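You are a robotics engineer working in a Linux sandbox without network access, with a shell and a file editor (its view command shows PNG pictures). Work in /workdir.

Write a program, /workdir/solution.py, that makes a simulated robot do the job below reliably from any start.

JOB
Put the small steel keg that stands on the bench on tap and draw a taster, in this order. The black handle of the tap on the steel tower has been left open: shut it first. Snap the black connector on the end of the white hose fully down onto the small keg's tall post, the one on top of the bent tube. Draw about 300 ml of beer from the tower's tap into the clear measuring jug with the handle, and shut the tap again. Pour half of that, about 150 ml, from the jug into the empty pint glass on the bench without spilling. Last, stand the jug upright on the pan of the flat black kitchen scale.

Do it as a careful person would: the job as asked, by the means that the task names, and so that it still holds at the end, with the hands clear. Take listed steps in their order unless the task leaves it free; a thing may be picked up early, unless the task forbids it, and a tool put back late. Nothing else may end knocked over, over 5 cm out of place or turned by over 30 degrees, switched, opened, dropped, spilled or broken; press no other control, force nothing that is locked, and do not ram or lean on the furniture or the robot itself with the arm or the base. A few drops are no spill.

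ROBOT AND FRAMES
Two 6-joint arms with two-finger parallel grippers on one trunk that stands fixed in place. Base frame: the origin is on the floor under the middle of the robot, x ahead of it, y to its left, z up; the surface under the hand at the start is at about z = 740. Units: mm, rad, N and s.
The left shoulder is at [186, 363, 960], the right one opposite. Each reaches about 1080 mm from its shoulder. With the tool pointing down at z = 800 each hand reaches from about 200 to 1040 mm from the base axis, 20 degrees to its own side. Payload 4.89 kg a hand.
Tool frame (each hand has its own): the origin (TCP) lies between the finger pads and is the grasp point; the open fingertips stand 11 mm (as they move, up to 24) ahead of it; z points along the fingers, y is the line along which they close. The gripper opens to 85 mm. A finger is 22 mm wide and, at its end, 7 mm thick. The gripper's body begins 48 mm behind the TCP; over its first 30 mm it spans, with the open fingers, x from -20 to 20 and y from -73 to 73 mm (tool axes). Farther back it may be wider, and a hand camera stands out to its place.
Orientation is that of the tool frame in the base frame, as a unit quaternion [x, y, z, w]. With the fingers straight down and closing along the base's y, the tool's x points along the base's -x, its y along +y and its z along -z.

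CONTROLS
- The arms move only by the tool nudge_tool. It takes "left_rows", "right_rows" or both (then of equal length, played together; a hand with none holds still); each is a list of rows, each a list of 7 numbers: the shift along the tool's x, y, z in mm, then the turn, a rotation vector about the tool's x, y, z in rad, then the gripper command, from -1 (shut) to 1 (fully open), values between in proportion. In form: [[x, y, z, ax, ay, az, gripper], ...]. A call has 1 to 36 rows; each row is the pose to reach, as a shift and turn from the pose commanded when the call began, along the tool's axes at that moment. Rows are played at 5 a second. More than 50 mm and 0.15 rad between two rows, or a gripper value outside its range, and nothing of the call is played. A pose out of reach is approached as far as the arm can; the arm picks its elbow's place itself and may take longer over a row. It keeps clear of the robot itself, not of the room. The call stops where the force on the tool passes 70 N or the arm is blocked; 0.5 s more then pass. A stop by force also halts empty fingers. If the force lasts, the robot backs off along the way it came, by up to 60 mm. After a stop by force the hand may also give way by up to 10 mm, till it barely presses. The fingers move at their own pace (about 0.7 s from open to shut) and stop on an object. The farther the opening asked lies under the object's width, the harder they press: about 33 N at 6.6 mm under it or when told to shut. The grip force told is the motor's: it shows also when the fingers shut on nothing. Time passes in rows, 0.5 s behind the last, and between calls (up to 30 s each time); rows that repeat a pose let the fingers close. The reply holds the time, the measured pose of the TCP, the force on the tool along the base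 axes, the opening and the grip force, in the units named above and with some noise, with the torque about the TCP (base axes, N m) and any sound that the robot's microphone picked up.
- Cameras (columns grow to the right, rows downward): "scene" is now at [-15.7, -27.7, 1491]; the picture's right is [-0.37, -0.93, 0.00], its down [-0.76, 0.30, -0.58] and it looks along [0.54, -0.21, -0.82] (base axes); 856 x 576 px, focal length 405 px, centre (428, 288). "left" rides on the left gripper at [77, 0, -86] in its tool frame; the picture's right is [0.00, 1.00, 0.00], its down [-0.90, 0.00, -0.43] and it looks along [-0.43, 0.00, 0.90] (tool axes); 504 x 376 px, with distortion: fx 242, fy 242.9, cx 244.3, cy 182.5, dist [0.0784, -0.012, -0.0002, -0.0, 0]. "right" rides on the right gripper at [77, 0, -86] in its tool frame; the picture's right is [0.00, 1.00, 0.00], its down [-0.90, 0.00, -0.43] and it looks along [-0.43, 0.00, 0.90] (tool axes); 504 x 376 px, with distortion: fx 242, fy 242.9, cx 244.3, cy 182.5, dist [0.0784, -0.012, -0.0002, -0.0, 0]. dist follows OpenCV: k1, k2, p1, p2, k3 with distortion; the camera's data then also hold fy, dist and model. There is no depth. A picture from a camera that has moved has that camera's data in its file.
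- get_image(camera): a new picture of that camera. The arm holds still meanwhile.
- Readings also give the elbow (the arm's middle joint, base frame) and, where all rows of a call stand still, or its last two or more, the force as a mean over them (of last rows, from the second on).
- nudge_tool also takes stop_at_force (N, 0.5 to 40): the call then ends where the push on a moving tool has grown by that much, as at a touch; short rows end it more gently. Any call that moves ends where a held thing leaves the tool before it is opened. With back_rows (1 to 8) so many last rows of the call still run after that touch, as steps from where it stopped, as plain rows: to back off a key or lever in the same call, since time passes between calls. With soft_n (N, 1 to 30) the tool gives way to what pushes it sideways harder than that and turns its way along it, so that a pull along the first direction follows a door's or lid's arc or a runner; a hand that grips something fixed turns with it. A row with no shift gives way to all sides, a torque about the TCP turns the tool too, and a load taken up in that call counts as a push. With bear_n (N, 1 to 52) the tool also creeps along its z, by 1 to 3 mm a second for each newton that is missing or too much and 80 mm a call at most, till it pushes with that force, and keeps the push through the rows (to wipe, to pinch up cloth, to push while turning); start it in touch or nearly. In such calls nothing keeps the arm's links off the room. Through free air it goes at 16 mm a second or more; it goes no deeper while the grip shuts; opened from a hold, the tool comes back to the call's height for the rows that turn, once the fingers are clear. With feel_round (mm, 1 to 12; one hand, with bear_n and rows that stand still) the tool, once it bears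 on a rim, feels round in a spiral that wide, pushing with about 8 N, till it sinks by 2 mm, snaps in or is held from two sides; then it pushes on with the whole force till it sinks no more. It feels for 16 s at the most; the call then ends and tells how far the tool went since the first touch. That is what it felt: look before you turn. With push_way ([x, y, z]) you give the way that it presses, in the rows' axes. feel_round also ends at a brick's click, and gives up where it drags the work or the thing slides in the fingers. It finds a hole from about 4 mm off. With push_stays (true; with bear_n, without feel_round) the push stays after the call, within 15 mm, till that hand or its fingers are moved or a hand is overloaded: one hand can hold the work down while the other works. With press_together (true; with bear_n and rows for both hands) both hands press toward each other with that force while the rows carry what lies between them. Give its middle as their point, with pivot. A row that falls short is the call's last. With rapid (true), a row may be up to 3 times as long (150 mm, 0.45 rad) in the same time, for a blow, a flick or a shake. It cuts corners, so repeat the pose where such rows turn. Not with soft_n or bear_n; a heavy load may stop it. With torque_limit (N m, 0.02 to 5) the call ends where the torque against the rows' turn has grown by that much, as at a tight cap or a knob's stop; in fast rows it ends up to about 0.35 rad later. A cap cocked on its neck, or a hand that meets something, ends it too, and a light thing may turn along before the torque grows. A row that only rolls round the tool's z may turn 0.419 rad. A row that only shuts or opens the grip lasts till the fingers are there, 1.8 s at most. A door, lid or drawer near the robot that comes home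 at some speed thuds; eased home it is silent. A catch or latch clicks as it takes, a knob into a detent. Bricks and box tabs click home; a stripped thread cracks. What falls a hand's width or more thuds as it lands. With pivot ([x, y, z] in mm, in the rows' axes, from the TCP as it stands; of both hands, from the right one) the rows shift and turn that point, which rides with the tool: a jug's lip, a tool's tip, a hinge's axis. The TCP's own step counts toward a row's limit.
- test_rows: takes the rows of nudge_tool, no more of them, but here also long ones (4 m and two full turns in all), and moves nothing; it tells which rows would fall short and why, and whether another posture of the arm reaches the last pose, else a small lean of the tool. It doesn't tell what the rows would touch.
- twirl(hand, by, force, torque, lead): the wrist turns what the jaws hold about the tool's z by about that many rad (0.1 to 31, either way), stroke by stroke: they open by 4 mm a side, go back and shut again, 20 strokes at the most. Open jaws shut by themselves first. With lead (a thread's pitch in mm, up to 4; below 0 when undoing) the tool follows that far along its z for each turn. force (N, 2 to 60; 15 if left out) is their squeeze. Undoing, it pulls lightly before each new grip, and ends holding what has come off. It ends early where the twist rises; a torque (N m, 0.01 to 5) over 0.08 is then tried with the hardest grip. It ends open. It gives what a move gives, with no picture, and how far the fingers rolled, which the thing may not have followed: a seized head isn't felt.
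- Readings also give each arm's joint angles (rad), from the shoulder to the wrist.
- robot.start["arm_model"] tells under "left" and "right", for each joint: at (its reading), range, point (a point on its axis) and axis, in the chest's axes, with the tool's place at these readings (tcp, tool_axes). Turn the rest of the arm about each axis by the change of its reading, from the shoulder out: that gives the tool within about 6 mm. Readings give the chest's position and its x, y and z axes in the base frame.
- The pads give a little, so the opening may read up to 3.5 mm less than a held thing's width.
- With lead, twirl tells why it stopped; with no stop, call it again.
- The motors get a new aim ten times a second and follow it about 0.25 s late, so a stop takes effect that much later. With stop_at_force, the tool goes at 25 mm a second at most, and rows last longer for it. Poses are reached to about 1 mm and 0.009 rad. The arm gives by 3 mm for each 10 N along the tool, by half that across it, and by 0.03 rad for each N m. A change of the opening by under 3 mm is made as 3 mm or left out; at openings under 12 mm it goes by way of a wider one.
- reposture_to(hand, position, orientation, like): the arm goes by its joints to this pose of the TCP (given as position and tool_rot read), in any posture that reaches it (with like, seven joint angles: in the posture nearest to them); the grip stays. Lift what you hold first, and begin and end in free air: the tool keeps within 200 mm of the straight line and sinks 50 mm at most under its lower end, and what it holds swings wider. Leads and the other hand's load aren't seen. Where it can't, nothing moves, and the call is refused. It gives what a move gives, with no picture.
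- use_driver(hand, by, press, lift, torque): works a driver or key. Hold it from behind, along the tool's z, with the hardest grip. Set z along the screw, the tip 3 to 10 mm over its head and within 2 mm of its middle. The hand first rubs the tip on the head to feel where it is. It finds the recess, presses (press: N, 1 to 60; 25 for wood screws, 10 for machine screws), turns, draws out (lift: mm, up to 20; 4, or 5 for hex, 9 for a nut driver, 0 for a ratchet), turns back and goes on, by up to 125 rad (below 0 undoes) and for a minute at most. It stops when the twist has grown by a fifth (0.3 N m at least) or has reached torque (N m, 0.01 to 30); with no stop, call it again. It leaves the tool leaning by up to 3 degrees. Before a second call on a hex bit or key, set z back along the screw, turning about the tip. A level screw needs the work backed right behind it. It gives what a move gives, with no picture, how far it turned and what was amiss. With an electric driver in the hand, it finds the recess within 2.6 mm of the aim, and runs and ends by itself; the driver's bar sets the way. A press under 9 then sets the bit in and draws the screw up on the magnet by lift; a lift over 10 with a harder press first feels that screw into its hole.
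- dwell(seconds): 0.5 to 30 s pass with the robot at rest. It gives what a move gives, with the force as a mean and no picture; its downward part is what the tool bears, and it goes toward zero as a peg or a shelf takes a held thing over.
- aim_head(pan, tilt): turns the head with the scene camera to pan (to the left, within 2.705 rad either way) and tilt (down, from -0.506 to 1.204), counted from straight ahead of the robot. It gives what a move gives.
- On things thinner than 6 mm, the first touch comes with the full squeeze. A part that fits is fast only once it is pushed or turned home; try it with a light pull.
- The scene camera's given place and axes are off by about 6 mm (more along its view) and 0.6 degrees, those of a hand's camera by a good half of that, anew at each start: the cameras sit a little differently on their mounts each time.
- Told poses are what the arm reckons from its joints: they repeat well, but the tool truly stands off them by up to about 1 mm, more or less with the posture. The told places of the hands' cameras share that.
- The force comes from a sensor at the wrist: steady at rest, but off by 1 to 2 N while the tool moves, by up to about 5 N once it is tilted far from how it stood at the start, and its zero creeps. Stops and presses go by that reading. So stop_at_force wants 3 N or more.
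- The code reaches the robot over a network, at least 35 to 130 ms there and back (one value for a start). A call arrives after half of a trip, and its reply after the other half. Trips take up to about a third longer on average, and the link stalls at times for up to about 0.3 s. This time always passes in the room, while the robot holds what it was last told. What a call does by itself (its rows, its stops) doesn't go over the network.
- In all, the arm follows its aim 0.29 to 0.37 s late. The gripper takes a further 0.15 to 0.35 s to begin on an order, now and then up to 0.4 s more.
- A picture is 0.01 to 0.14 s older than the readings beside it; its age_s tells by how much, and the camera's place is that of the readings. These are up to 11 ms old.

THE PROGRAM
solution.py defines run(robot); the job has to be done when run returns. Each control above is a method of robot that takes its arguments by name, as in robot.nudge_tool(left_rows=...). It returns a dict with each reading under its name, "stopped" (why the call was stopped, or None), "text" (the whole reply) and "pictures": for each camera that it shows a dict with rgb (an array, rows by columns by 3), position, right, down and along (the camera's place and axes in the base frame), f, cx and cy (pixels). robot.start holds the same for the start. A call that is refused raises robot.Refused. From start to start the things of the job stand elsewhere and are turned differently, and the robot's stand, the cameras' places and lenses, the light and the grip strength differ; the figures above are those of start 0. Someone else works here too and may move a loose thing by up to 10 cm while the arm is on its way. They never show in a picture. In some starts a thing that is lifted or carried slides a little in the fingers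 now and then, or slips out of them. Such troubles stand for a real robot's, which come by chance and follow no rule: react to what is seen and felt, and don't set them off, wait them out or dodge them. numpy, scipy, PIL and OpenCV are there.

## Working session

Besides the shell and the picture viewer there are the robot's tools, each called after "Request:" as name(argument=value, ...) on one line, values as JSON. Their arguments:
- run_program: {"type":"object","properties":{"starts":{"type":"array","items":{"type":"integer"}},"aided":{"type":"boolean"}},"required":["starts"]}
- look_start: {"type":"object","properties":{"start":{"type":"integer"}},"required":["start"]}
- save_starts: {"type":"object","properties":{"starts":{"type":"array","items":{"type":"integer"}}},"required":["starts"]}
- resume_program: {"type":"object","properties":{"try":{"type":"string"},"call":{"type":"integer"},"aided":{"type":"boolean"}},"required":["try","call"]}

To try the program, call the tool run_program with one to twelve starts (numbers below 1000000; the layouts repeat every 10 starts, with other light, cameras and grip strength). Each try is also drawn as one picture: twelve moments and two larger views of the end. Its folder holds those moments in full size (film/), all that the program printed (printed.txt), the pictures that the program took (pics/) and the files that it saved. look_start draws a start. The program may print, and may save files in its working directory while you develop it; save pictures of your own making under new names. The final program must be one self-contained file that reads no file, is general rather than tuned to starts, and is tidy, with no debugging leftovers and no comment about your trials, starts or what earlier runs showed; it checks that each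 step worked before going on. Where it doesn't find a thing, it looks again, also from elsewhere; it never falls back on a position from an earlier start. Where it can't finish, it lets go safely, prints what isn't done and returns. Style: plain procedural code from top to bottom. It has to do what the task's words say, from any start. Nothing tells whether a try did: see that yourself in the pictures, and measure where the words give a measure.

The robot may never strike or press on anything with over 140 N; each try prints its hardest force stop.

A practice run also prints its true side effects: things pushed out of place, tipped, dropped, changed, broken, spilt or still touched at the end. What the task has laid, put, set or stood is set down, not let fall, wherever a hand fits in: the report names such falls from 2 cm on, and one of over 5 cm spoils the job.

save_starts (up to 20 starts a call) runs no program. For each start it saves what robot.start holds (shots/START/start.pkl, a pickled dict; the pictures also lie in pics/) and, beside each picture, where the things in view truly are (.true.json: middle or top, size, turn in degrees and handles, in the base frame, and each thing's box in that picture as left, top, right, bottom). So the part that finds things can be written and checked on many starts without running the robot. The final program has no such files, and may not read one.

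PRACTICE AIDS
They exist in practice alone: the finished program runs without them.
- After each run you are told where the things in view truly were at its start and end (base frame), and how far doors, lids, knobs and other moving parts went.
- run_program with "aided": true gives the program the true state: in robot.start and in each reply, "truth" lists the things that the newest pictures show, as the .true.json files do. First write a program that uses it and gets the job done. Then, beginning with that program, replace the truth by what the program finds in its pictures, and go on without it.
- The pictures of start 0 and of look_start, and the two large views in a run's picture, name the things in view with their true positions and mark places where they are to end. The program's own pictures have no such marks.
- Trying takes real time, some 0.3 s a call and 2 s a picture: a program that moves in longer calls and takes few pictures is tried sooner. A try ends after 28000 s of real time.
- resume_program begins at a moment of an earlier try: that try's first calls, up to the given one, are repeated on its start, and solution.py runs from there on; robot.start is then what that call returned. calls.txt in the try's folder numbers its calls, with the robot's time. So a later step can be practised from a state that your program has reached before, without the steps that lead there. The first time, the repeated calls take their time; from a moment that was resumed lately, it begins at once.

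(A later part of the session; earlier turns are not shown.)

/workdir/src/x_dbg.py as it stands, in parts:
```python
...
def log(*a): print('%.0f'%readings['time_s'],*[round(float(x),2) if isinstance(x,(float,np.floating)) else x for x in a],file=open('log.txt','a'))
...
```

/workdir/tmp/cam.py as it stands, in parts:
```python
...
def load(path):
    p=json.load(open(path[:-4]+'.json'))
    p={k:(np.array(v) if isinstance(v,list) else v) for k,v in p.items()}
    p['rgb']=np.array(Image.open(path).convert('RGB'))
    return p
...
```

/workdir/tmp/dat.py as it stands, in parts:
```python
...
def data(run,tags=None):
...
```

```bash
cd /workdir; cat src/a_motion.py
```

```text
"""Puts the small keg on tap, draws 300 ml, pours half of it into the pint glass and stands the jug on the scale."""
import cv2
import numpy as np
from scipy.optimize import least_squares
from scipy.spatial.transform import Rotation

X, Y, Z = np.eye(3)
BENCH = 740.0

# The arms
SIDE = {'left': -1, 'right': 1}
ARM_BASE = {'left': np.array([60.0, 420, 960]), 'right': np.array([60.0, -420, 960])}
UPPER_ARM, FOREARM, WRIST_OFFSET, WRIST_LINK, TOOL_LENGTH = 425.0, 392.0, 134.0, 100.0, 242.0
JOINT_LOW = np.array([-2.9, -1.6, 0.25, -1.1, 0.2, -3.0])
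JOINT_HIGH = np.array([2.9, 1.9, 2.82, 4.7, 2.9, 3.0])
HAND_BALLS = np.array([[0, 0, -110, 45], [0, 35, -60, 40], [0, -35, -60, 40], [0, 38, -15, 22], [0, -38, -15, 22],
                       [0, 25, 8, 18], [0, -25, 8, 18], [80, 0, -92, 26], [60, 0, -120, 22]], float)
CAMERA_AT = np.array([77.0, 0, -86])
CLEAR_VIEW, FINGER_ROW = 0.16, 212
VIEW_DATA = ('rgb', 'position', 'right', 'down', 'along', 'f', 'fy', 'cx', 'cy', 'dist')
LOOKOUTS = ((330, 430, 1330, 0), (330, 160, 1360, 0), (480, 160, 1360, 0.35), (480, 430, 1360, 0.35))
BETWEEN_ARMS = np.array([260, 40, BENCH])

# The things: heights above the bench or their own foot, and sizes
TAP_HEIGHT, TAP_GRIP, SPOUT_AHEAD, TRAY_HEIGHT = 283.0, 78.0, 40.0, 18.0
TAP_OPEN, TAP_SHUT = 0.56, -0.045
KEG_RADIUS, KEG_HEIGHT, POST_HEIGHT = 113.0, 297.0, 470.0
PLUG_RADIUS, COLLAR, PLUG_DEPTH = 12.7, 10.0, 20.0
PLUG_BALLS = np.array([[15.0, 0, 12, 25], [-5, 0, 12, 16]])
JUG_HEIGHT, JUG_RADIUS, JUG_LIP, JUG_GRAMS = 145.0, 58.5, 71.0, 160.0
JUG_GRIP, JUG_SAG = np.array([79.0, 0, 113]), 0.035
JUG_BALLS = np.array([[*(radius * np.array([np.cos(a), np.sin(a)])), z, 22] for a in np.arange(6) * np.pi / 3
                      for z, radius in ((15, 30), (70, 34), (125, 38))]
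                     + [[-58, 0, 135, 14], [95, 0, 35, 16], [95, 0, 80, 16]])
GLASS_HEIGHT, GLASS_RADIUS = 149.0, 39.7
PAN_HEIGHT, PAN_AHEAD = 18.0, 19.0

# The beer: ml to draw, the tap's ml a second, the seconds that opening and shutting add, the tilt that leaves half
TASTER, FLOW, TAP_LAG, HALF_TILT = 300.0, 46.7, 2.05, 68.3

readings = {}
aims = {}
grips = {}
loads = {}
mounts = {}
obstacles = {}
found = {}


# ---------------------------------------------------------------- geometry

def unit(v):
    return np.asarray(v, float) / np.linalg.norm(v)


def heading(angle):
    return np.array([np.cos(angle), np.sin(angle), 0])


def turn(axis, angle):
    return cv2.Rodrigues(unit(axis) * angle)[0]


def frame(z, x):
    """Axes with the given z, and with x as near to the given one as it can be."""
    z = unit(z)
    x = unit(x - z * (z @ x))
    return np.column_stack([x, np.cross(z, x), z])


def turn_between(first, second):
    return Rotation.from_matrix(first.T @ second).as_rotvec()


# ---------------------------------------------------------------- kinematics and clearance

def forward(hand, q):
    """The tool's place and axes at these joint angles, and the corners of the arm from the shoulder out."""
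    out, across = heading(SIDE[hand] * q[0]), SIDE[hand] * heading(SIDE[hand] * q[0] + np.pi / 2)
    pitch = q[1] + q[2] - q[3]
    link = np.cos(pitch) * out - np.sin(pitch) * Z
    z = np.cos(q[4]) * across - np.sin(q[4]) * (np.sin(pitch) * out + np.cos(pitch) * Z)
    elbow = ARM_BASE[hand] + UPPER_ARM * (np.sin(q[1]) * out + np.cos(q[1]) * Z)
    wrist = elbow + FOREARM * (np.sin(q[1] + q[2]) * out + np.cos(q[1] + q[2]) * Z)
    centre = wrist + WRIST_OFFSET * across + WRIST_LINK * link
    corners = [ARM_BASE[hand] + WRIST_OFFSET * across, elbow + WRIST_OFFSET * across, elbow, wrist,
               wrist + WRIST_OFFSET * across, centre]
    return centre + TOOL_LENGTH * z, frame(z, turn(z, SIDE[hand] * q[5]) @ -link), corners


def inverse(hand, place, axes):
    """The joint angles for a pose in the arm's usual posture, or None if it is out of reach."""
    side, z = SIDE[hand], axes[:, 2]
    centre = place - TOOL_LENGTH * z - ARM_BASE[hand]
    if np.hypot(*centre[:2]) <= WRIST_OFFSET:
        return None
    yaw = np.arctan2(centre[1], centre[0]) - side * np.arcsin(WRIST_OFFSET / np.hypot(*centre[:2]))
    out, across = heading(yaw), side * heading(yaw + np.pi / 2)
    pitch = np.arctan2(-z @ out, -z[2])
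    link = np.cos(pitch) * out - np.sin(pitch) * Z
    wrist = centre - WRIST_LINK * link
    fold = ((wrist @ out) ** 2 + wrist[2] ** 2 - UPPER_ARM ** 2 - FOREARM ** 2) / (2 * UPPER_ARM * FOREARM)
    if abs(fold) > 1:
        return None
    elbow = np.arccos(fold)
    shoulder = np.arctan2(wrist @ out, wrist[2]) - np.arctan2(FOREARM * np.sin(elbow), UPPER_ARM + FOREARM * fold)
    q = np.array([side * yaw, shoulder, elbow, (shoulder + elbow - pitch + 1.3) % (2 * np.pi) - 1.3,
                  np.arccos(np.clip(across @ z, -1, 1)),
                  side * np.arctan2(np.cross(axes[:, 0], link) @ z, -link @ axes[:, 0])])
    return q if np.all((q > JOINT_LOW) & (q < JOINT_HIGH)) else None


def joints(hand):
    return np.delete(np.array(readings[hand + '_joint angles'], float), 2)


def rod(start, end, radius, count):
    return np.column_stack([np.linspace(start, end, count), np.full(count, radius)])


def arm_balls(hand, q, load):
    """Balls (x, y, z, radius) that cover the upper arm, the forearm, and the wrist with the hand and its load."""
    place, axes, (shoulder, outer_elbow, elbow, wrist, knee, centre) = forward(hand, q)
    carried = HAND_BALLS if load is None else np.vstack([HAND_BALLS, load])
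    far = np.vstack([rod(wrist, knee, 48, 3), rod(1.2 * knee - 0.2 * centre, centre, 46, 3),
                     rod(centre - 20 * axes[:, 2], centre + 90 * axes[:, 2], 46, 3),
                     np.column_stack([place + carried[:, :3] @ axes.T, carried[:, 3]])])
    return rod(shoulder, outer_elbow, 62, 8), rod(elbow, wrist, 48, 8), far


def gap_between(first, second):
    apart = np.linalg.norm(first[:, None, :3] - second[None, :, :3], axis=2)
    return (apart - first[:, None, 3] - second[None, :, 3]).min()


def clearance(hand, q, load=None, ignore=()):
    """The least gap between the arm with its load and the bench, the known things on it and the robot itself."""
    if q is None:
        return -np.inf
    upper, fore, far = arm_balls(hand, q, load)
    other = 'left' if hand == 'right' else 'right'
    balls = np.vstack([fore, far])
    columns = [(*ARM_BASE[hand][:2], 75, 0, 1030), (*ARM_BASE[other][:2], 230, 0, 1060), (-60, 0, 110, 0, 1580)]
    columns = np.array(columns + [c for name in obstacles if name not in ignore for c in obstacles[name]])
    aside = np.linalg.norm(balls[:, None, :2] - columns[:, :2], axis=2) - columns[:, 2]
    above = np.maximum(balls[:, 2:3] - columns[:, 4], columns[:, 3] - balls[:, 2:3])
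    outside = np.where((aside > 0) & (above > 0), np.hypot(aside, above), np.maximum(aside, above))
    return min((outside - balls[:, 3:]).min(), (balls[:, 2] - balls[:, 3]).min() - BENCH, gap_between(far, upper),
               gap_between(far[9:], fore[:-1]), gap_between(balls, np.vstack(arm_balls(other, joints(other), None))) - 30)


# ---------------------------------------------------------------- motion

def note(reply):
    readings.update(reply)
    return reply


def pose(hand):
    return np.array(readings[hand + '_position'], float), Rotation.from_quat(readings[hand + '_tool_rot']).as_matrix()


def force(hand):
    return np.array(readings[hand + '_contact_force'], float)


def play(robot, hand, poses, **options):
    """Runs the tool through the poses, a row each where they are near enough. False if it was stopped on the way."""
    poses = [between for start, end in zip([aims[hand]] + poses, poses) for between in line(start, end, 48)]
    while poses:
        place, axes = aims[hand]
        rows = [[*(axes.T @ (p - place)), *turn_between(axes, r), grips[hand]] for p, r in poses[:36]]
        rows = rows[:next((k for k, row in enumerate(rows) if np.linalg.norm(row[3:6]) > 2.2), len(rows))]
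        reply = note(robot.nudge_tool(**{hand + '_rows': np.array(rows).tolist()}, **options))
        cut_short = bool(reply['stopped']) or 'out of reach' in reply['text']
        aims[hand] = pose(hand) if cut_short or 'bear_n' in options else poses[len(rows) - 1]
        if cut_short:
            return False
        poses = poses[len(rows):]
    return True


def line(start, end, step):
    """Poses from start to end on a straight line, at most step mm apart."""
    swing = turn_between(start[1], end[1])
    count = int(max(np.linalg.norm(end[0] - start[0]) / step, np.linalg.norm(swing) / min(0.13, step / 200))) + 1
    return [(start[0] + (end[0] - start[0]) * k / count, start[1] @ cv2.Rodrigues(swing * k / count)[0])
            for k in range(1, count + 1)]


def glide(robot, hand, place, axes=None, step=25, **options):
    end = (place, aims[hand][1] if axes is None else axes)
    return play(robot, hand, line(aims[hand], end, step) + [end], **options)


def set_grip(robot, hand, width):
    grips[hand] = width / 42.5 - 1
    play(robot, hand, [aims[hand]] * 4)


def joint_path(hand, corners, step):
    path = []
    for start, end in zip(corners, corners[1:]):
        places, axes = zip(*[forward(hand, q)[:2] for q in np.linspace(start, end, 9)])
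        count = int(8 * max(np.linalg.norm(np.diff(places, axis=0), axis=1).max() / step,
                            max(np.linalg.norm(turn_between(a, b)) for a, b in zip(axes, axes[1:])) / 0.11)) + 1
        path += list(np.linspace(start, end, count + 1)[1:])
    return path


def plan_route(hand, start, goal, step):
    """The shortest path in joint angles, direct or by a detour, that keeps clear of all that is known, or None."""
    def shifted(share, shift):
        place, axes, _ = forward(hand, start + (goal - start) * share)
        return inverse(hand, place + shift, axes)

    def length(via):
        places = [forward(hand, q)[0] for q in (start, *via, goal)]
        return np.linalg.norm(np.diff(places, axis=0), axis=1).sum() if via else 0

    def spare(q):
        gap, place = clearance(hand, q, loads.get(hand)), forward(hand, q)[0]
        if gap < min(8, *(room - 4 for _, room in ends)):
            return -np.inf
        return gap - min(35, *(room - 3 + 0.25 * np.linalg.norm(place - end) for end, room in ends))

    ends = [(forward(hand, q)[0], clearance(hand, q, loads.get(hand))) for q in (start, goal)]
    shifts = [np.array([ahead, aside, up]) for up in (0, 80, 160, 260, 380) for ahead, aside in
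              ((0, 0), (90, 0), (-90, 0), (-170, 0), (-280, 0), (0, 130), (0, -130), (-130, 150), (-130, -150))]
    shares = [[0.5], [0], [1], [0.25], [0.75], [0, 1], [0.25, 0.75]]
    detours = [[]] + [[shifted(share, shift) for share in some] for shift in shifts[1:] for some in shares]
    best, most = None, -np.inf
    for via in sorted((via for via in detours if all(q is not None for q in via)), key=length):
        path = joint_path(hand, [start, *via, goal], step)
        if all(spare(q) > most for q in path[2::3] + path[::3] + path[1::3]):
            best, most = path, min(map(spare, path))
            if most >= 0:
                break
    return best


def route_to(hand, place, axes, step):
    """Poses that take the tool through free air to this pose, or None if there is no clear way."""
    start, goal = inverse(hand, *aims[hand]), inverse(hand, place, axes)
    if clearance(hand, goal, loads.get(hand)) < -5:
        return None
    path = plan_route(hand, joints(hand) if start is None else start, goal, step)
    if path is None:
        return None
    return [forward(hand, q)[:2] for q in path]


def travel(robot, hand, place, axes, step=42):
    poses = route_to(hand, place, axes, step)
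    return poses is not None and play(robot, hand, poses + poses[-1:])


def trim(robot, hand):
    """Takes up what is left between the pose aimed at and the pose reached."""
    wanted, reached = aims[hand], pose(hand)
    aims[hand] = reached
    if np.linalg.norm(wanted[0] - reached[0]) < 15:
        glide(robot, hand, *wanted)


def park(robot, hand):
    return travel(robot, hand, np.array([330.0, -430 * SIDE[hand], 1330]), frame(-Z, -X))


def require(condition, trouble):
    if not condition:
        raise RuntimeError(trouble)
```

```bash
cd /workdir; cat src/c_find.py; cat src/e_run.py src/x_dbg.py
```

```text
# ---------------------------------------------------------------- looking

def snapshot(robot, camera):
    LAST.update(robot.get_image(camera=camera)); view = LAST['pictures'][camera]
    view = {name: np.array(value) for name, value in view.items() if name in VIEW_DATA}
    return {**view, 'opening': readings[camera + '_width']} if camera in SIDE else view


def picture(robot, camera):
    """A picture at rest. A hand camera's place is corrected by what its view of the fingers has shown."""
    note(robot.dwell(seconds=0.5))
    view = snapshot(robot, camera)
    if camera in mounts:
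        view['position'] = view['position'] - pose(camera)[1] @ mounts[camera]['error']
    return view


def held_view(robot, hand):
    """A picture in the tool's frame, for what the fingers hold."""
    view = snapshot(robot, hand)
    view.pop('opening')
    return {**view, **mounts[hand]}


def calibrate(hand, views, poses):
    """Finds how far the hand's camera sits from its told place, from the open fingers in several pictures."""
    views = [seen_from(view, *tool) for view, tool in zip(views, poses)]
    mount = {name: np.mean([view[name] for view in views], axis=0) for name in ('position', 'right', 'down', 'along')}
    bare = [{**view, **mount} for view in views]
    for view in bare:
        view.pop('opening')
    error, fit = match(bare, fingers_model, np.zeros(3), [12, 10.5, 16.5], [1.5] * 3)
    log('calibrate', hand, error, fit)
    mounts[hand] = {**mount, 'position': mount['position'] - error, 'error': error}


def wide_views(robot, hand, shift=0):
    """Pictures of the hand's half of the bench from high above it."""
    set_grip(robot, hand, 85)
    views, poses = [], []
    for ahead, aside, height, lean in LOOKOUTS:
        place = np.array([ahead + shift, -SIDE[hand] * (aside - shift), height], float)
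        if travel(robot, hand, place, turn(Y, -lean) @ frame(-Z, -X)):
            views.append(picture(robot, hand))
            poses.append(pose(hand))
            keep('survey', views[-1])
    require(views and park(robot, hand), 'the %s arm cannot look over the bench' % hand)
    if hand not in mounts:
        calibrate(hand, views, poses)
        for view, (_, axes) in zip(views, poses):
            view['position'] = view['position'] - axes @ mounts[hand]['error']
    return views


def look_at(robot, hand, target, distance, azimuths, elevation):
    """A picture of the target from the first of these directions where the hand has room, in a list; or an empty list."""
    for azimuth in azimuths:
        sight = np.cos(elevation) * heading(azimuth) - np.sin(elevation) * Z
        for roll in (0, 0.8, -0.8, 1.6, -1.6, np.pi):
            axes = frame(sight, -heading(azimuth) - Z) @ turn(Z, roll) @ turn(Y, CLEAR_VIEW)
            place = target - distance * sight - axes @ CAMERA_AT
            if clearance(hand, inverse(hand, place, axes), loads.get(hand)) > 30 and travel(robot, hand, place, axes):
                return [picture(robot, hand)]
    return []


def look_down(robot, hand, target, distance, elevation=1.45):
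    ahead = np.arctan2(*(target - ARM_BASE[hand])[1::-1])
    views = look_at(robot, hand, target, distance, ahead + np.array([0, 0.6, -0.6, 1.3, -1.3, 3.1]), elevation)
    return views or look_at(robot, hand, target, distance, ahead + np.array([0, 0.6, -0.6]), elevation - 0.45)


# ---------------------------------------------------------------- what is known to be in the way

def mark_keg(foot):
    found['keg'] = foot
    obstacles['keg'] = [(*foot[:2], KEG_RADIUS + 9, 0, foot[2] + KEG_HEIGHT + 28)]
    obstacles['post'] = [(*foot[:2], 70, 0, foot[2] + POST_HEIGHT + 10)]


def mark_post(figures):
    tip, axis = figures[:3], np.array([*figures[3:], np.sqrt(1 - figures[3:] @ figures[3:])])
    found['post'] = tip, axis
    obstacles['post'] = [(*found['keg'][:2], 60, 0, tip[2] - 95), (*tip[:2], 22, 0, tip[2])]


def mark_tap(pivot, angle):
    axes = turn(Z, angle)
    found['tap'] = pivot, axes

    def column(ahead, aside, radius, bottom, top):
        return (*(pivot + axes @ [ahead, aside, 0])[:2], radius, pivot[2] + bottom, pivot[2] + top)

    obstacles['tap'] = [column(80, 0, 42, -300, 38), column(15, 0, 22, -45, 15), column(0, 0, 14, 0, 104)]
    obstacles['open handle'] = [column(-25, 0, 30, 20, 100)]
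    obstacles['spout'] = [column(-SPOUT_AHEAD + 8, 0, 16, -80, -10)]
    obstacles['gas supply'] = [column(45, 270, 75, -300, 260), column(0, 215, 45, -300, 110),
                               column(-50, 185, 40, -300, -60)]


def mark_jug(foot, angle):
    found['jug'] = foot, angle
    obstacles['jug'] = [(*foot[:2], JUG_RADIUS + 8, 0, foot[2] + JUG_HEIGHT),
                        (*(foot + 85 * heading(angle))[:2], 20, 0, foot[2] + JUG_HEIGHT - 12)]


def mark_glass(rim):
    found['glass'] = rim
    obstacles['glass'] = [(*rim[:2], GLASS_RADIUS + 4, 0, rim[2])]


# ---------------------------------------------------------------- finding the things

def search(views, thing):
    """The likeliest places of a thing anywhere on the bench, as figures with their fit."""
    model, height, turns, spans, steps, reach = {
        'keg': (keg_model, 0, [], [], [12, 12, 0], 3),
        'tap': (tap_model, TAP_HEIGHT, [0, TAP_OPEN], [0.7, 0], [12, 12, 0, 0.35, 0], 2.5),
        'jug': (ring_model(JUG_RADIUS), JUG_HEIGHT - 1.5, [], [], [6, 6, 0], 2),
        'glass': (ring_model(GLASS_RADIUS), GLASS_HEIGHT, [], [], [6, 6, 0], 2),
        'scale': (scale_model, PAN_HEIGHT, [0], [3.1], [24, 24, 0, 0.26], 4),
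        'plug': (lump_model, PLUG_RADIUS, [0], [1.57], [7, 7, 0, 0.52], 2)}[thing]
    eyes = np.array([view['position'][1] for view in views])
    guess = np.array([580, (eyes.min() + eyes.max()) / 2, BENCH + height, *turns])
    return matches(views, model, guess, [400, np.ptp(eyes) / 2 + 220, 0, *spans], steps, reach, 8)


def survey(robot):
    """Finds the things of the job, roughly, and the bare places between them."""
    views = []
    for shift in (0, 70, -50):
        views += wide_views(robot, 'left', shift) + wide_views(robot, 'right', shift)
        (keg, keg_fit), (tap, tap_fit) = search(views, 'keg')[0], search(views, 'tap')[0]
        log('survey', keg, keg_fit, tap, tap_fit)
        if keg_fit > 0.14 and tap_fit > 0.2:
            break
    else:
        raise RuntimeError('the keg or the tap is not to be seen')
    mark_keg(keg)
    mark_tap(tap[:3], tap[3])
    rough = {thing: search(views, thing)[0] for thing in ('jug', 'glass', 'scale')}; log(rough)
    found['glass'], found['scale'] = rough['glass'][0], rough['scale'][0]
    found['jug'] = np.array([*rough['jug'][0][:2], BENCH]), 0.0
    lumps = [figures for figures, _ in search([view for view in views if view['position'][1] < 0], 'plug')]
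    found['plug'] = next((lump for lump in lumps if np.linalg.norm(lump[:3] - found['scale'][:3]) > 130), lumps[0])
    find_jug(robot, 'left')
    find_glass(robot)
    places = [keg, tap, found['jug'][0], found['glass'], found['scale'][:3] - 60 * X]
    found['spots'] = bare_spots(views, [place[:2] for place in places])


def bare_spots(views, places):
    """Points, in the area that these places span, round which the pictures show nothing but the bench's wood."""
    low, high = np.min(places, axis=0) - 60, np.max(places, axis=0) + 60
    grid = np.dstack(np.broadcast_arrays(*np.ogrid[low[0]:high[0]:5, low[1]:high[1]:5], BENCH))
    votes = 0
    for view in views:
        pixels = project(view, grid)
        seen, colour = in_sight(view, pixels), sample(layer(view, 'any', 1.5), pixels)
        if seen.sum() > 300:
            usual = np.percentile(colour[seen], 60, axis=0)
            wood = np.all(colour[..., :2] > usual[:2] / 2, axis=2) & (np.abs(colour[..., 2] - usual[2]) < 0.25)
            votes = votes + seen * (wood - 0.4)
    bare = cv2.erode(np.uint8(votes > 0), cv2.getStructuringElement(cv2.MORPH_ELLIPSE, (23, 23)), borderValue=0)
    return grid[::4, ::4][bare[::4, ::4] > 0]


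def locate(robot, hand, thing, place, distance, fit_to, least, elevation=1.45):
    """Looks where a thing was last seen, then all over the hand's half of the bench, and last straight at it."""
    others = [np.array([x, -SIDE[hand] * y, place[2]]) for x in range(270, 900, 150) for y in (-100, 130, 360, 590)]
    others.sort(key=lambda other: np.linalg.norm(other - place))
    for target, far in [(place, distance), (place, 1.4 * distance)] + [(other, 1.2 * distance) for other in others]:
        for _ in range(3):
            views = look_down(robot, hand, target, far, elevation)
            figures, fit = fit_to(views, target) if views else (target, 0)
            if views: keep(thing, views[0]); log(thing, target, figures, fit)
            centred = np.linalg.norm(figures[:2] - target[:2]) < 40
            if centred and fit > least:
                return figures
            if centred or fit < 0.5 * least:
                break
            target, far = np.array([*figures[:2], place[2]]), distance
    raise RuntimeError('the %s is not to be found' % thing)


def standing_jug(views, near):
    """The jug on the bench, or raised as on the drip tray, and how well it fits."""
    rim, _ = max((match(views, ring_model(JUG_RADIUS), [*near[:2], floor + JUG_HEIGHT - 1.5], [120, 120, 0], [3, 3, 0], 2.5)
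                  for floor in (BENCH, BENCH + TRAY_HEIGHT)), key=lambda pair: pair[1])
    return match(views, jug_model, [*(rim - (JUG_HEIGHT - 1.5) * Z), 0], [3, 3, 0, np.pi], [1.5, 1.5, 0, 0.08])


def find_jug(robot, hand):
    foot = found['jug'][0]
    figures = locate(robot, hand, 'jug', foot + JUG_HEIGHT * Z, 260, standing_jug, 0.25, 1.45 if foot[2] < BENCH + 5 else 1.25)
    mark_jug(figures[:3], figures[3])


def jug_is_there(robot, hand):
    """From just above the jug: whether it stands where it was thought to. Corrects its place."""
    (foot, angle), side = found['jug'], found['side']
    view, grip = picture(robot, hand), foot + turn(Z, angle) @ JUG_GRIP
    keep('jugnear', view)
    figures, fit = match([view], rim_arc_model(12 * side, 88 * side), [*grip, angle, 0, 0], [15, 15, 0, 0, 0, 0],
                         [1.5, 1.5, 0, 0, 0, 0], 3.5)
    log('jugnear', figures[:3] - grip, fit)
    if fit < 0.4 or np.linalg.norm(figures[:3] - grip) > 12:
        return False
    mark_jug(foot + figures[:3] - grip, angle)
    return True


def jug_in_hand(robot, hand):
    """The tool's pose in the frame of the jug that it holds, or None if the jug has gone."""
    if readings[hand + '_width'] < 35:
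        return None
    grip, axes = fresh_hold(found['side'])
    view = held_view(robot, hand)
    keep('jughand', view)
    figures, fit = match([seen_from(view, 0 * Z, axes.T)], rim_arc_model(24 * found['side'], 72 * found['side']),
                         [1.5, 0, -15, 0, -0.03, 0], [0, 0, 27, 0, 0.06, 0], [0.3, 0.3, 1, 0, 0.02, 0], 3.5)
    log('held', figures, fit)
    if fit < 0.3:
        return found['hold']
    sag = turn(Y, (figures[4] - JUG_SAG) / 2)
    return grip - sag.T @ figures[:3], sag.T @ axes


def standing_glass(views, near):
    return match(views, ring_model(GLASS_RADIUS), near, [120, 120, 0], [3, 3, 0], 2.5)


def find_glass(robot):
    mark_glass(locate(robot, 'left', 'glass', found['glass'], 250, standing_glass, 0.35))


def rim_is_there(robot, radius, rim, least):
    """Whether the left hand's camera shows a rim of this radius where it was thought to be."""
    view = picture(robot, 'left')
    keep('watch', view)
    place, fit = match([view], ring_model(radius), rim, [12, 12, 0], [2, 2, 0], 2.5)
    log('watch', place - rim, fit)
    return fit > least and np.linalg.norm(place - rim) < 8


def jug_is_on_scale(robot):
    """From aside, since the rim does not show against the black pan: whether the jug stands upright on it."""
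    pan, angle = pan_centre(), found['jug'][1]
    for elevation in (0.8, 0.6):
        for view in look_down(robot, 'right', pan + JUG_HEIGHT * Z, 280, elevation):
            keep('final', view)
            figures, fit = match([view], jug_model, [*pan, angle], [30, 30, 0, 0], [2, 2, 0, 0.05])
            log('final', figures[:3] - pan, fit)
            if fit > 0.2:
                return True
    return False


def lying_scale(views, near):
    return match(views, scale_model, [*near, 0], [120, 120, 0, np.pi], [8, 8, 0, 0.08], 4)


def find_scale(robot):
    found['scale'] = locate(robot, 'right', 'scale', found['scale'][:3], 380, lying_scale, 0.45)


def scale_is_there(robot):
    """From above the scale: whether it lies where it was thought to."""
    view = picture(robot, 'right')
    keep('scalenear', view)
    figures, fit = match([view], scale_model, found['scale'], [110, 110, 0, 0.5], [4, 4, 0, 0.05], 4)
    log('scalenear', figures, fit)
    return fit > 0.3 and np.linalg.norm(figures[:2] - found['scale'][:2]) < 15


def pan_centre():
    return found['scale'][:3] + PAN_AHEAD * heading(found['scale'][3])


def tap_yaw():
    return np.arctan2(found['tap'][1][1, 0], found['tap'][1][0, 0])


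def find_tap(robot):
    """Finds the tap exactly, from two sides. Returns how far it is open."""
    for distance in (270, 340):
        pivot, yaw = found['tap'][0], tap_yaw()
        views = [view for azimuths in ([0.25, 0.1, 0.4], [-0.6, -0.4, -0.8]) for view in
                 look_at(robot, 'left', pivot - 20 * heading(yaw) - 10 * Z, distance, yaw + np.array(azimuths), 0.75)]
        if len(views) == 2:
            keep('tap', views[0]); keep('tap', views[1])
            figures, fit = match(views, tap_model, [*pivot, yaw, 0.28], [12, 12, 0, 0.1, 0.28], [3, 3, 0, 0.05, 0.07])
            log('tap', figures, fit)
            if fit > 0.3:
                mark_tap(figures[:3], figures[3])
                return figures[4]
    raise RuntimeError('the tap handle is not to be seen')


def tap_angle(robot):
    pivot, yaw = found['tap'][0], tap_yaw()
    for azimuths in ([-0.6, -0.4], [-0.8, -0.9], [0.5, 0.3]):
        for view in look_at(robot, 'left', pivot + 40 * Z, 250, yaw + np.array(azimuths), 0.75):
            keep('tapangle', view)
            figures, fit = match([view], handle_model, [*pivot, yaw, 0.28], [0, 0, 0, 0, 0.4], [0.7, 0.7, 0.3, 0, 0.04])
            log('tapangle', figures, fit)
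            if fit > 0.35:
                return figures[4]
    raise RuntimeError('the tap handle is not to be seen')


def insert_axes():
    """Tool axes at the post: x along it, and z the way that leaves elbow and wrist farthest from stretched."""
    tip, axis = found['post']

    def ease(axes):
        q = inverse('right', tip + 60 * axis, axes)
        return -1 if q is None else min(q[2], 1.5 * q[4])

    return max((frame(np.cross(np.cross(axis, heading(a)), axis), axis) for a in np.radians(np.arange(100, 180, 5))),
               key=ease)


def post_figures():
    tip, axis = found['post']
    return np.array([*tip, *axis[:2]])


def find_post(robot):
    """Finds the post from two sides, and then again from close by, with the hand as it will bring the connector."""
    set_grip(robot, 'right', 85)
    for attempt in range(3):
        if attempt:
            mark_keg(search(wide_views(robot, 'right', 40 * attempt), 'keg')[0][0])
        far = [view for azimuth in (1.6, 2.2) for view in look_at(
            robot, 'right', found['keg'] + (POST_HEIGHT - 30) * Z, 240, azimuth + np.array([0, -0.15, 0.15, -0.3]), 0.35)]
        if len(far) < 2:
            continue
        keep('postfar', far[0]); keep('postfar', far[1])
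        figures, _ = match(far, lambda figures, eye: post_model(post_on_keg(figures), eye), [*found['keg'], 0],
                           [12, 12, 6, np.pi], [4, 4, 3, 0.12])
        figures, fit = match(far, post_model, post_on_keg(figures[None])[0], [2, 2, 6, 0, 0], [2, 2, 2, 0.03, 0.03])
        log('postfar', figures, fit)
        if fit < 0.6:
            continue
        mark_post(figures)
        axes, near = insert_axes(), []
        for shift in ([0, -50, -70], [0, 45, -70], [10, 0, -45]):
            if glide(robot, 'right', figures[:3] + axes @ shift) if near else travel(robot, 'right', figures[:3] + axes @ shift, axes):
                near.append(picture(robot, 'right'))
                keep('post', near[-1])
        glide(robot, 'right', aims['right'][0] - 50 * axes[:, 2])
        if len(near) == 3:
            figures, fit = match(near, post_model, figures, [9, 9, 6, 0.06, 0.06], [1.5, 1.5, 1.5, 0.03, 0.03])
            log('post', figures, fit)
            if fit > 0.5:
                mark_post(figures)
                return
    raise RuntimeError('the tall post is not to be seen')


def lying_plug(views, near):
    """The connector on the bench, with its barb to either side, and how well it fits."""
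    return max((match(views, plug_model, [*near, 0, 0, roll], [120, 120, 0, np.pi, 0, 0], [5, 5, 0, 0.26, 0, 0], 2.5)
                for roll in (0, np.pi)), key=lambda pair: pair[1])


def find_plug(robot):
    found['plug'] = locate(robot, 'right', 'connector', found['plug'][:3], 240, lying_plug, 0.45)


def plug_is_there(robot):
    """From just above the connector: whether it lies where it was thought to. Corrects its place."""
    view = picture(robot, 'right')
    keep('plugnear', view)
    figures, fit = match([view], plug_model, found['plug'], [12, 12, 0, 0.3, 0, 0], [2, 2, 0, 0.1, 0, 0])
    log('plugnear', figures, fit)
    if fit < 0.4 or np.linalg.norm(figures[:2] - found['plug'][:2]) > 10:
        return False
    found['plug'] = figures
    return True


def plug_in_hand(robot):
    """The connector's pose in the tool's frame, as figures, or None if it has turned in the fingers or has gone."""
    if not 17 < readings['right_width'] < 30:
        return None
    view, figures = held_view(robot, 'right'), found['grip'].copy()
    keep('plughand', view)
    slide, fit = match([view], mouth_model(figures[:3]), [0], [12], [0.5])
    if fit > 0.45 and abs(slide[0]) > 1.5:
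        figures[:3] = slid(figures[:3], slide)
    log('plughand', slide, fit, figures, score([view], plug_model, figures[None], 2.5))
    return figures if score([view], plug_model, figures[None], 2.5)[0] > 0.13 else None


def plug_depth(robot):
    """How far down the post the connector is seen to be, or None if it is not seen there."""
    (tip, axis), view = found['post'], picture(robot, 'right')
    keep('seated', view)
    view = seen_from(view, tip, aims['right'][1])
    figures, fit = match([view], plug_model, [0, 0, 0, 0, 0, found['grip'][5]], [24, 2, 0, 0, 0, 0.6], [1.5, 2, 0.2, 0.02, 0, 0.3])
    log('seated', figures, fit)
    return COLLAR - figures[0] if fit > 0.25 else None


# ---------------------------------------------------------------- the job

def first_shut_tap(robot):
    shut_tap(robot, find_tap(robot))
    park(robot, 'left')


def clear_hand(robot, hand):
    """Sets down what the hand still holds, and takes it out of the way."""
    try:
        if loads.get(hand) is PLUG_BALLS:
            put_plug_back(robot)
        rest_jug(robot, hand)
        park(robot, hand)
    except (RuntimeError, robot.Refused) as trouble:
        print('The %s hand is not clear: %s.' % (hand, trouble))


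def run(robot):
    note(robot.start)
    for hand in SIDE:
        aims[hand], grips[hand] = pose(hand), 1.0
    steps = [('look over the bench', survey), ('shut the tap', first_shut_tap), ('connect the keg', connect_keg),
             ('draw the taster', draw_beer), ('pour half into the glass', pour_half),
             ('stand the jug on the scale', jug_to_scale)]
    try:
        require(park(robot, 'left') and park(robot, 'right'), 'the arms cannot get out of the way')
        while steps:
            steps[0][1](robot)
            steps.pop(0)
        display(robot)
    except (RuntimeError, robot.Refused) as trouble:
        print('Stopped: %s. Not done: %s.' % (trouble, '; '.join(name for name, _ in steps)))
        show('left'); show('right')
    for hand in SIDE:
        clear_hand(robot, hand)
import pickle,time
np.set_printoptions(precision=2,suppress=True,linewidth=250)
DATA=[]; LAST={}
np.set_printoptions(legacy='1.25')
def log(*a): print('%.0f'%readings['time_s'],*[round(float(x),2) if isinstance(x,(float,np.floating)) else x for x in a],file=open('log.txt','a'))
def show(h,tag=''):
    r=readings; log(tag,'p',r[h+'_position'],'F',r[h+'_contact_force'],'w',r[h+'_width'],(r['stopped'] or '')[11:330 if tag in('feel','push') else 60].replace('the force on the tool',''),[l for l in r['text'].split('\n') if l.startswith('heard') or 'reach' in l] or '')
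def things():
    T=LAST.get('truth',[]); T=T['things'] if isinstance(T,dict) else T
    return {t['name']:t for t in T}
def keep(tag,pic):
    n=len(DATA); cv2.imwrite('d%03d.png'%n,pic['rgb'][...,::-1])
    DATA.append(dict(tag=tag,pic={k:v for k,v in pic.items() if k!='rgb' and isinstance(k,str)},truth=things(),r={k:v for k,v in readings.items() if k not in('pictures','truth','text','arm_model')},found=pickle.loads(pickle.dumps({k:v for k,v in found.items() if k not in('views','spots')})),mounts=dict(mounts)))
    pickle.dump(DATA,open('data.pkl','wb'))
def display(robot):
    for v in look_at(robot,'right',pan_centre()-90*X,300,[0,0.5,-0.5],1.5): keep('display',v)
```

```bash
cd /workdir; cat > tmp/t_slides.py <<'E'
import pickle,glob,sys,re,numpy as np
for d in sorted(glob.glob('runs/02[0-9]_*')):
    try: D=pickle.load(open(d+'/data.pkl','rb'))
    except Exception as e: continue
    import os
    f=d+'/log.txt' if os.path.exists(d+'/log.txt') else d+'/printed.txt'
    L=[l for l in open(f) if ' held ' in l or 'contents' in l]
    g=[(round(x['r']['left_grip_force'],0),round(x['r']['right_grip_force'],0)) for x in D if x['tag']=='jughand']
    s=''
    for l in L:
        if 'contents' in l: s+=' |%d| '%float(l.split()[-1])
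        else:
            try: s+='%d '%round(-float(l.split('[')[1].split()[2]))
            except: pass
    print(d[5:],g[:1],g[-1:],s)
E
python3 tmp/t_slides.py
```

```text
020_start3 [(36.0, 0.0)] [(0.0, 35.0)] 
020_start5 [(43.0, 0.0)] [(0.0, 41.0)] 
021_start10 [(40.0, 0.0)] [(0.0, 41.0)] 
021_start21 [(34.0, 0.0)] [(0.0, 32.0)] 
021_start32 [(39.0, 0.0)] [(40.0, 0.0)] 
021_start44 [(32.0, 0.0)] [(0.0, 32.0)] 
021_start56 [(33.0, 0.0)] [(32.0, 0.0)] 
021_start67 [(33.0, 0.0)] [(0.0, 33.0)] 
021_start78 [(43.0, 0.0)] [(0.0, 40.0)] 
021_start89 [(33.0, 0.0)] [(0.0, 31.0)] 
022_start100 [] [] 
022_start101 [] [] 
022_start102 [] [] 
022_start103 [] [] 
022_start104 [] [] 
022_start105 [] [] 
022_start106 [] [] 
022_start107 [] [] 
022_start108 [] [] 
022_start109 [] [] 
023_start110 [(43.0, 0.0)] [(42.0, 0.0)] 4  |46| 3 3 3 2  |351| 3 2 2 2 2 
023_start113 [] [] 
024_start110 [(43.0, 0.0)] [(0.0, 42.0)] 3  |9| 3 3 3 2  |281| 2 6 6 11 10 2  |297| 1 2 3 3 3 3 3 3 3 3 3 3 4 1  |203| 0 1 
024_start111 [(27.0, 0.0)] [(0.0, 25.0)] 1  |84| 0 0 1 1 3  |372| 3 3 3 3 7 3  |360| 3 3 3 3 2 2 2 3 3 8 1  |182| 1 1 3 
024_start112 [(40.0, 0.0)] [(0.0, 40.0)] 3  |49| 2 2 2 0  |385| 0 0 0 0 0 0 0 0 0 0 0 0 2  |257| 3 2 
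024_start113 [(29.0, 0.0)] [(0.0, 26.0)] 1  |127| 0 1 1 3  |359| 2 2 3 3 3 3 3 3 3 3 2 2 3 2  |173| 2 2 
024_start114 [(39.0, 0.0)] [(0.0, 39.0)] 1  |66| 1 1 1 1 1  |340| 1 1 1 1 1 1 1 1 1 1 3 0  |230| -1 0 0 
024_start115 [(29.0, 0.0)] [(0.0, 27.0)] 3  |57| 3 3 3 2  |391| 2 1 1 1 1 1 1 1 1 1 1 1 2  |174| 1 2 
025_start116 [(34.0, 0.0)] [(0.0, 33.0)] 0  |117| 1 -1 0 1 1 0  |360| 1 0 0 0 1 1  |327| 1 1 
025_start117 [(40.0, 0.0)] [(0.0, 40.0)] 1  |52| 1 1 1 0  |367| 0 0 0 0 0 1  |374| 1 1 
025_start118 [(34.0, 0.0)] [(34.0, 0.0)] 0  |42| 0 0 0 
025_start119 [(28.0, 0.0)] [(0.0, 26.0)] 0  |23| -1 0 0 2  |370| 2 2 1 2 2 0  |341| 0 0 0 
025_start121 [(30.0, 0.0)] [(0.0, 30.0)] 1  |35| 0 0 0 0 1  |337| 1 1 1 1 1  |384| 1 0 1 
025_start123 [(34.0, 0.0)] [(0.0, 36.0)] 0  |65| 0 0 0 0  |323| 0 -1 0 0 0 -1  |379| 0 0 0 0 0  |241| 0 0 
026_start118 [(35.0, 0.0)] [(0.0, 33.0)] 0  |22| 0 0 0 1  |328| 1 1 1 1 1 1 1 1 1 1 1 1 0  |232| 0 0 
026_start126 [(35.0, 0.0)] [(0.0, 34.0)] -1  |16| -1 -2 -1 -1 -1 1  |356| 1 0 0 1 1 0 0 0 0 0 0 1 0  |215| 0 0 
026_start127 [(33.0, 0.0)] [(0.0, 33.0)] 2  |107| 1 1 1 -1  |330| -1 -1 -1 -1 0 -1 -1 -1 -1 0 0 1  |152| 1 1 
026_start130 [(43.0, 0.0)] [(0.0, 41.0)] 1  |55| 1 1 1 0 0  |382| 0 -1 0 0 0 -1 0 0 0 0 0 -1 -1 0 3  |194| 3 3 2 2 3 
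026_start131 [(33.0, 0.0)] [(0.0, 34.0)] 18 18 3  |45| 2 2 2 2 0  |348| 0 0 1 4 3 3 3 3 3 3 4 6 1  |219| 
026_start133 [(38.0, 0.0)] [(37.0, 0.0)] 0  |89| 0 0 0 0  |364| 0 2 3 6 15 -1  |369| 
026_start44 [(33.0, 0.0)] [(0.0, 32.0)] 1  |36| 1 0 0 2  |384| 2 2 3 2 2 2 2 2 2 2 6 2  |158| 2 2 2 
026_start89 [(30.0, 0.0)] [(0.0, 29.0)] 1  |80| 3 3 3 0  |359| 1 1 1 1 1 0 0 0 1 1 0 3  |213| 3 8 8 8 9 
```

```bash
cd /workdir; cat src/b_models.py | sed -n 1,200p; cat tmp/dat.py; grep -n "^def" tmp/vis.py
```

```text
# ---------------------------------------------------------------- the outlines of the things

def fingers_model(figures, eye):
    """The tips of the open fingers in the tool's frame. Figures: their shift."""
    one = strokes_along([(9.6, 50.7, 0), (9.6, 50.7, 10), (9.6, 42.5, 10), (-9.6, 42.5, 10), (-9.6, 42.5, -4)], 2)
    return [('dark', np.vstack([one, one[:, ::-1] * [1, -1, 1]]) + figures[:, None, None])]


def upright(figures):
    """Place and axes from figures that begin with x, y, z and a heading."""
    return figures[:, :3], turned(np.outer(figures[:, 3], Z))


def box(ahead, length, width, height):
    """The sides of a level rectangle, without its corners."""
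    sides = [strokes_along([turn(Z, k * np.pi / 2) @ [0.5, y, 0] for y in (-0.4, 0.4)], 0.11) for k in range(4)]
    return np.vstack(sides) * [length, width, 0] + [ahead, 0, height]


def keg_model(figures, eye):
    """Figures: the middle of its foot."""
    axes = facing(figures, Z, eye)
    outline = np.vstack([arc(110, KEG_HEIGHT, 0, 180, 14), arc(KEG_RADIUS, 3, 180, 360, 14),
                         flanks([(106, 30), (106, KEG_HEIGHT - 30)], 25)])
    return [('steel', placed(outline, figures, axes)), ('dark', placed(arc(100, KEG_HEIGHT, 0, 360, 20), figures, axes))]


def handle_model(figures, eye):
    """The tap's handle. Figures: its pivot, the heading away from the spout, and how far it is open."""
    pivot, axes = upright(figures)
    lever = (axes @ turned(np.outer(figures[:, 4], -Y)))[..., 2]
    outline = np.vstack([flanks([(6.3, 20), (10.8, 94)], 5), arc(10.8, 101, 20, 160, 5)])
    return [('dark', placed(outline, pivot, facing(pivot, lever, eye)))]


def tap_model(figures, eye):
    """The handle with the tower and the drip tray."""
    pivot, axes = upright(figures)
    tower, outline = pivot + 80 * axes[..., 0], np.vstack([flanks([(38, -200), (38, 20)], 25), arc(39, 37, 0, 180, 10)])
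    return handle_model(figures, eye) + [('any', placed(outline, tower, facing(tower, Z, eye))),
                                         ('dark', placed(box(-55, 136, 168, -267), pivot, axes))]


def scale_model(figures, eye):
    """Figures: the middle of its top and its heading, away from the display."""
    return [('black', placed(box(0, 219, 168, 0), *upright(figures))),
            ('dark', placed(box(-85, 26, 60, 0)[::2, ::-1], *upright(figures)))]


def ring_model(radius):
    """A thin dark rim. Figures: its middle."""
    return lambda figures, eye: [('line', arc(radius, 0, count=36) + figures[:, None, None])]


def jug_rim(start, end, count):
    rim = arc(1, 0, start, end, count)
    from_lip = np.abs(np.arctan2(rim[..., 1:2], -rim[..., :1]))
    return rim * (JUG_RADIUS + (JUG_LIP - JUG_RADIUS) * np.exp(-(from_lip / 0.3) ** 2)) + (JUG_HEIGHT - 1.5) * Z


def jug_model(figures, eye):
    """The rim with its lip, and the end of the handle. Figures: the middle of the foot and the handle's heading."""
    lines = [jug_rim(-140, 140, 40), jug_rim(140, 220, 24), strokes_along([(97.5, -8, 117), (97.5, 8, 117)], 1.2)]
    return [('line', placed(np.vstack(lines), *upright(figures)))]


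def plug_model(figures, eye):
    """The connector with its hose barb. Figures: the middle of its collar, with x toward its top and y along the barb."""
    collar, axes = posed(figures)
    profile = [(13, -COLLAR), (13, COLLAR), (10, 11), (10, 34), (13, 35), (13, 41), (12, 42.3)]
    barb = collar + 26 * axes[..., 0]
    return [('dark', silhouette(profile, collar, axes[..., 0], eye, 3.5)),
            ('dark', placed(flanks([(6.5, 13), (6.5, 23), (0, 24.5)], 2), barb, facing(barb, axes[..., 1], eye)))]


def slid(collar, slides):
    """Where a held connector's collar is after a slide: out of the fingers or, below zero, down its own axis."""
    return collar + slides * np.where(slides > 0, Z, X)


def mouth_model(collar):
    """The near edge of a held connector's mouth, in the tool's frame. Figure: its slide."""
    edge = arc(13, -COLLAR, 220, 320, 10)
    return lambda slides, eye: [('dark', placed(edge, slid(collar, slides), facing(slid(collar, slides), X, eye)))]


def lump_model(figures, eye):
    """The connector from afar. Figures: its middle and its heading."""
    middle, axes = upright(figures)
    return [('black', silhouette([(12, -26), (12, 26)], middle, axes[..., 0], eye, 9))]


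def leaning(figures):
    """Place and axis from figures that are x, y, z and how far the axis leans along x and y."""
    return figures[:, :3], np.column_stack([figures[:, 3:], np.sqrt(1 - (figures[:, 3:] ** 2).sum(axis=1))])


def tip_model(figures, eye):
    """The tall post with its O-ring and its nut. Figures: its tip and its lean."""
    tip, axis = leaning(figures)
    axes = facing(tip, axis, eye)
    return [('any', placed(flanks([(9, -34), (9, -22)], 4), tip, axes)),
            ('any', silhouette([(7.5, -18), (7.25, 0)], tip, axis, eye, 3)[:, :-6]),
            ('line', placed(arc(7.3, -2.5, 220, 320, 6), tip, axes))]


def post_model(figures, eye):
    """The tall post with the straight part of its tube."""
    tip, axis = leaning(figures)
    return tip_model(figures, eye) + [('any', placed(flanks([(4.75, -95), (4.75, -39)], 6), tip, facing(tip, axis, eye)))]


def post_on_keg(figures):
    """The post's figures from the keg's foot and the heading that the tube is bent to."""
    foot, axes = upright(figures)
    return np.hstack([foot + 42 * axes[..., 0] + POST_HEIGHT * Z, 0.285 * axes[:, :2, 0]])


def rim_arc_model(start, end):
    """The arc of the jug's rim that a hand's camera sees from close by. Figures: the pose of the point to grip."""
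    rim = jug_rim(start, end, 24) - JUG_GRIP
    return lambda figures, eye: [('band', placed(rim, *posed(figures)))]


import pickle,glob,sys
from cam import *
def data(run,tags=None):
    out=[]
    for d in sorted(glob.glob(f'/workdir/runs/{run}'+('' if 'start' in run else '*'))):
        try: D=pickle.load(open(d+'/data.pkl','rb'))
        except FileNotFoundError: continue
        for i,e in enumerate(D):
            if tags is None or e['tag'] in tags:
                e['pic']={k:(np.array(v) if isinstance(v,(list,tuple)) else v) for k,v in e['pic'].items()}
                e['pic']['rgb']=np.array(Image.open(f'{d}/d{i:03d}.png').convert('RGB')); e['id']=d.split('/')[-1].replace('_start','s')+'.%d'%i; out.append(e)
    return out
def lab(im,t):
    im=np.ascontiguousarray(im).copy(); cv2.putText(im,t,(2,12),0,0.45,(255,255,0)); return im
if __name__=='__main__':
    D=data(sys.argv[1],sys.argv[2].split(',')); 
    if len(sys.argv)>5: D=eval('D[%s]'%sys.argv[5])
    sheet([lab(e['pic']['rgb'],e['id']+' '+e['tag']) for e in D],int(sys.argv[3]),'/workdir/tmp/v.png',float(sys.argv[4])); print(len(D))
7:def toolpose(e,h): return np.array(e['r'][h+'_position'],float),Rotation.from_quat(e['r'][h+'_tool_rot']).as_matrix()
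8:def whichhand(e): return min(SIDE,key=lambda h:np.linalg.norm(toolpose(e,h)[0]-e['pic']['position']))
9:def intool(e,h=None):
14:def draw(view,model,fig,zoom=4,pad=12,size=None,text=''):
24:def OFF(e): return e['found']['off']
26:def joint_fit(sets,model,shape,sdoubt,own,odoubt,rounds=4,reach=2):
37:def runs(D): return sorted({e['id'].split('.')[0] for e in D})
38:def of(D,run): return [e for e in D if e['id'].startswith(run+'.')]
41:def mounted(e):
50:def fixof(e):
56:def V(e):
62:def VT(e):
64:def side_on(v,o,axis,hr,w,step,g=5):
```

```bash
cd /workdir/tmp; python3 - <<'E'
import pickle,cv2,numpy as np
D=pickle.load(open('../runs/026_start133/data.pkl','rb'))
ims=[]
for n,x in enumerate(D):
    if x['tag']=='jughand' and x['r']['time_s']>400:
        r=x['r']; print(n,r['time_s'],r['left_position'],r['left_width'],r['left_grip_force'],r['left_contact_force'],r['left_moment'])
        ims.append(cv2.imread('../runs/026_start133/d%03d.png'%n))
ims=[ims[i] for i in (0,3,4,5,6,7)]
cv2.imwrite('v.png',np.vstack([np.hstack(ims[:3]),np.hstack(ims[3:])]))
E
awk '$2>455 && $2<466' ../runs/026_start133/calls.txt
```

```text
53 404.2 [811.0, 177.4, 894.7] 48.8 36.5 [0.4, -0.8, -4.5] [0.34, 0.27, -0.02]
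54 407.8 [748.9, 249.2, 894.5] 48.8 36.5 [0.6, -0.6, -3.9] [0.34, 0.28, -0.01]
55 412.0 [725.1, 319.0, 985.9] 48.4 35.4 [0.2, -0.5, -4.6] [0.36, -0.1, -0.01]
56 415.1 [679.5, 265.1, 1077.7] 48.4 35.0 [0.5, -0.1, -4.3] [0.0, -0.24, -0.01]
57 418.2 [620.7, 95.3, 1159.7] 48.0 33.2 [0.6, 0.0, -3.6] [-0.29, -0.08, 0.0]
59 426.2 [594.4, 199.1, 898.8] 45.6 32.8 [0.2, -1.2, -3.5] [0.46, -0.08, -0.01]
63 458.0 [607.5, 194.9, 876.8] 48.8 36.8 [0.5, -0.5, -4.6] [0.34, -0.09, -0.03]
240 456.6 s nudge_tool
241 458.0 s nudge_tool
242 458.1 s get_image
243 459.8 s dwell
244 462.9 s nudge_tool
245 464.8 s nudge_toolTraceback (most recent call last):
  File "<stdin>", line 8, in <module>
IndexError: list index out of range
```

```bash
cd /workdir/tmp; python3 - <<'E'
import pickle,cv2,numpy as np
ims=[cv2.imread('../runs/026_start133/d%03d.png'%n) for n in (53,56,57,59,63)]
D=pickle.load(open('../runs/026_start131/data.pkl','rb'))
for n,x in enumerate(D):
    if x['tag']=='jughand':
        r=x['r']; h='left' if r['time_s']<450 else 'right'; print(n,r['time_s'],r[h+'_position'],r[h+'_width'],r[h+'_grip_force'],r[h+'_contact_force'],r[h+'_moment']); last=n
ims.append(cv2.imread('../runs/026_start131/d%03d.png'%last))
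cv2.imwrite('v.png',np.vstack([np.hstack(ims[:3]),np.hstack(ims[3:])]))
E
```

```text
30 274.4 [357.2, 170.6, 875.9] 48.3 32.7 [-0.2, -0.2, 0.8] [0.03, -0.14, -0.02]
31 276.2 [437.0, 166.8, 910.9] 48.3 32.8 [-0.1, 0.2, -1.6] [-0.02, -0.1, -0.02]
34 303.6 [436.5, 165.2, 877.4] 49.3 35.4 [0.3, 1.0, -0.8] [-0.14, -0.05, 0.01]
35 308.2 [488.0, 296.0, 966.0] 49.3 34.8 [0.1, -0.2, -1.2] [0.1, -0.02, 0.0]
36 310.8 [541.7, 259.4, 948.5] 49.3 34.9 [-0.7, 0.2, -0.8] [0.09, -0.06, 0.01]
37 313.4 [589.1, 213.3, 919.6] 49.3 35.0 [0.2, 0.5, -1.3] [-0.03, 0.18, 0.0]
38 315.6 [683.8, 181.4, 896.2] 49.3 34.7 [-0.2, 1.2, -1.1] [-0.13, 0.1, 0.0]
45 385.2 [684.6, 183.4, 894.7] 49.0 34.2 [0.8, 0.6, -4.4] [0.06, 0.41, 0.0]
46 388.5 [595.4, 216.9, 894.6] 49.0 33.7 [-0.1, 1.0, -4.4] [0.0, 0.3, 0.01]
47 391.4 [504.1, 368.4, 1038.2] 49.0 33.9 [0.2, 0.1, -4.5] [0.05, 0.32, -0.03]
48 393.8 [432.4, 588.7, 1080.5] 49.0 33.8 [0.3, 0.2, -4.7] [-0.09, 0.37, -0.01]
50 397.1 [300.5, 476.6, 1054.0] 49.0 33.0 [-0.4, -0.1, -3.8] [-0.01, 0.28, -0.01]
51 400.6 [279.6, 473.2, 1041.2] 49.0 32.6 [-1.5, 1.3, -5.0] [-0.15, 0.04, 0.1]
52 402.4 [306.7, 477.5, 1027.7] 49.0 33.1 [-1.8, 1.5, -5.2] [-0.09, -0.09, 0.21]
53 404.1 [319.3, 479.2, 1030.7] 49.0 33.1 [-2.5, 2.7, -6.0] [-0.16, -0.11, 0.36]
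54 405.9 [327.2, 481.7, 1035.2] 49.0 32.5 [-3.7, 2.3, -5.7] [-0.13, -0.23, 0.37]
55 407.7 [333.9, 482.6, 1038.5] 49.0 33.3 [-3.5, 1.9, -5.9] [-0.08, -0.13, 0.34]
56 409.5 [340.1, 483.5, 1043.1] 49.0 33.0 [-3.6, 2.8, -5.3] [-0.11, -0.15, 0.45]
57 411.3 [345.9, 483.9, 1046.2] 49.0 32.7 [-4.4, 2.2, -5.5] [-0.07, -0.09, 0.41]
58 430.9 [199.9, 18.9, 896.7] 49.0 32.9 [0.6, -0.3, -2.2] [0.04, 0.31, 0.0]
62 468.4 [200.5, 14.3, 876.2] 49.0 34.5 [0.5, 0.0, -3.9] [-0.04, 0.27, -0.02]
```

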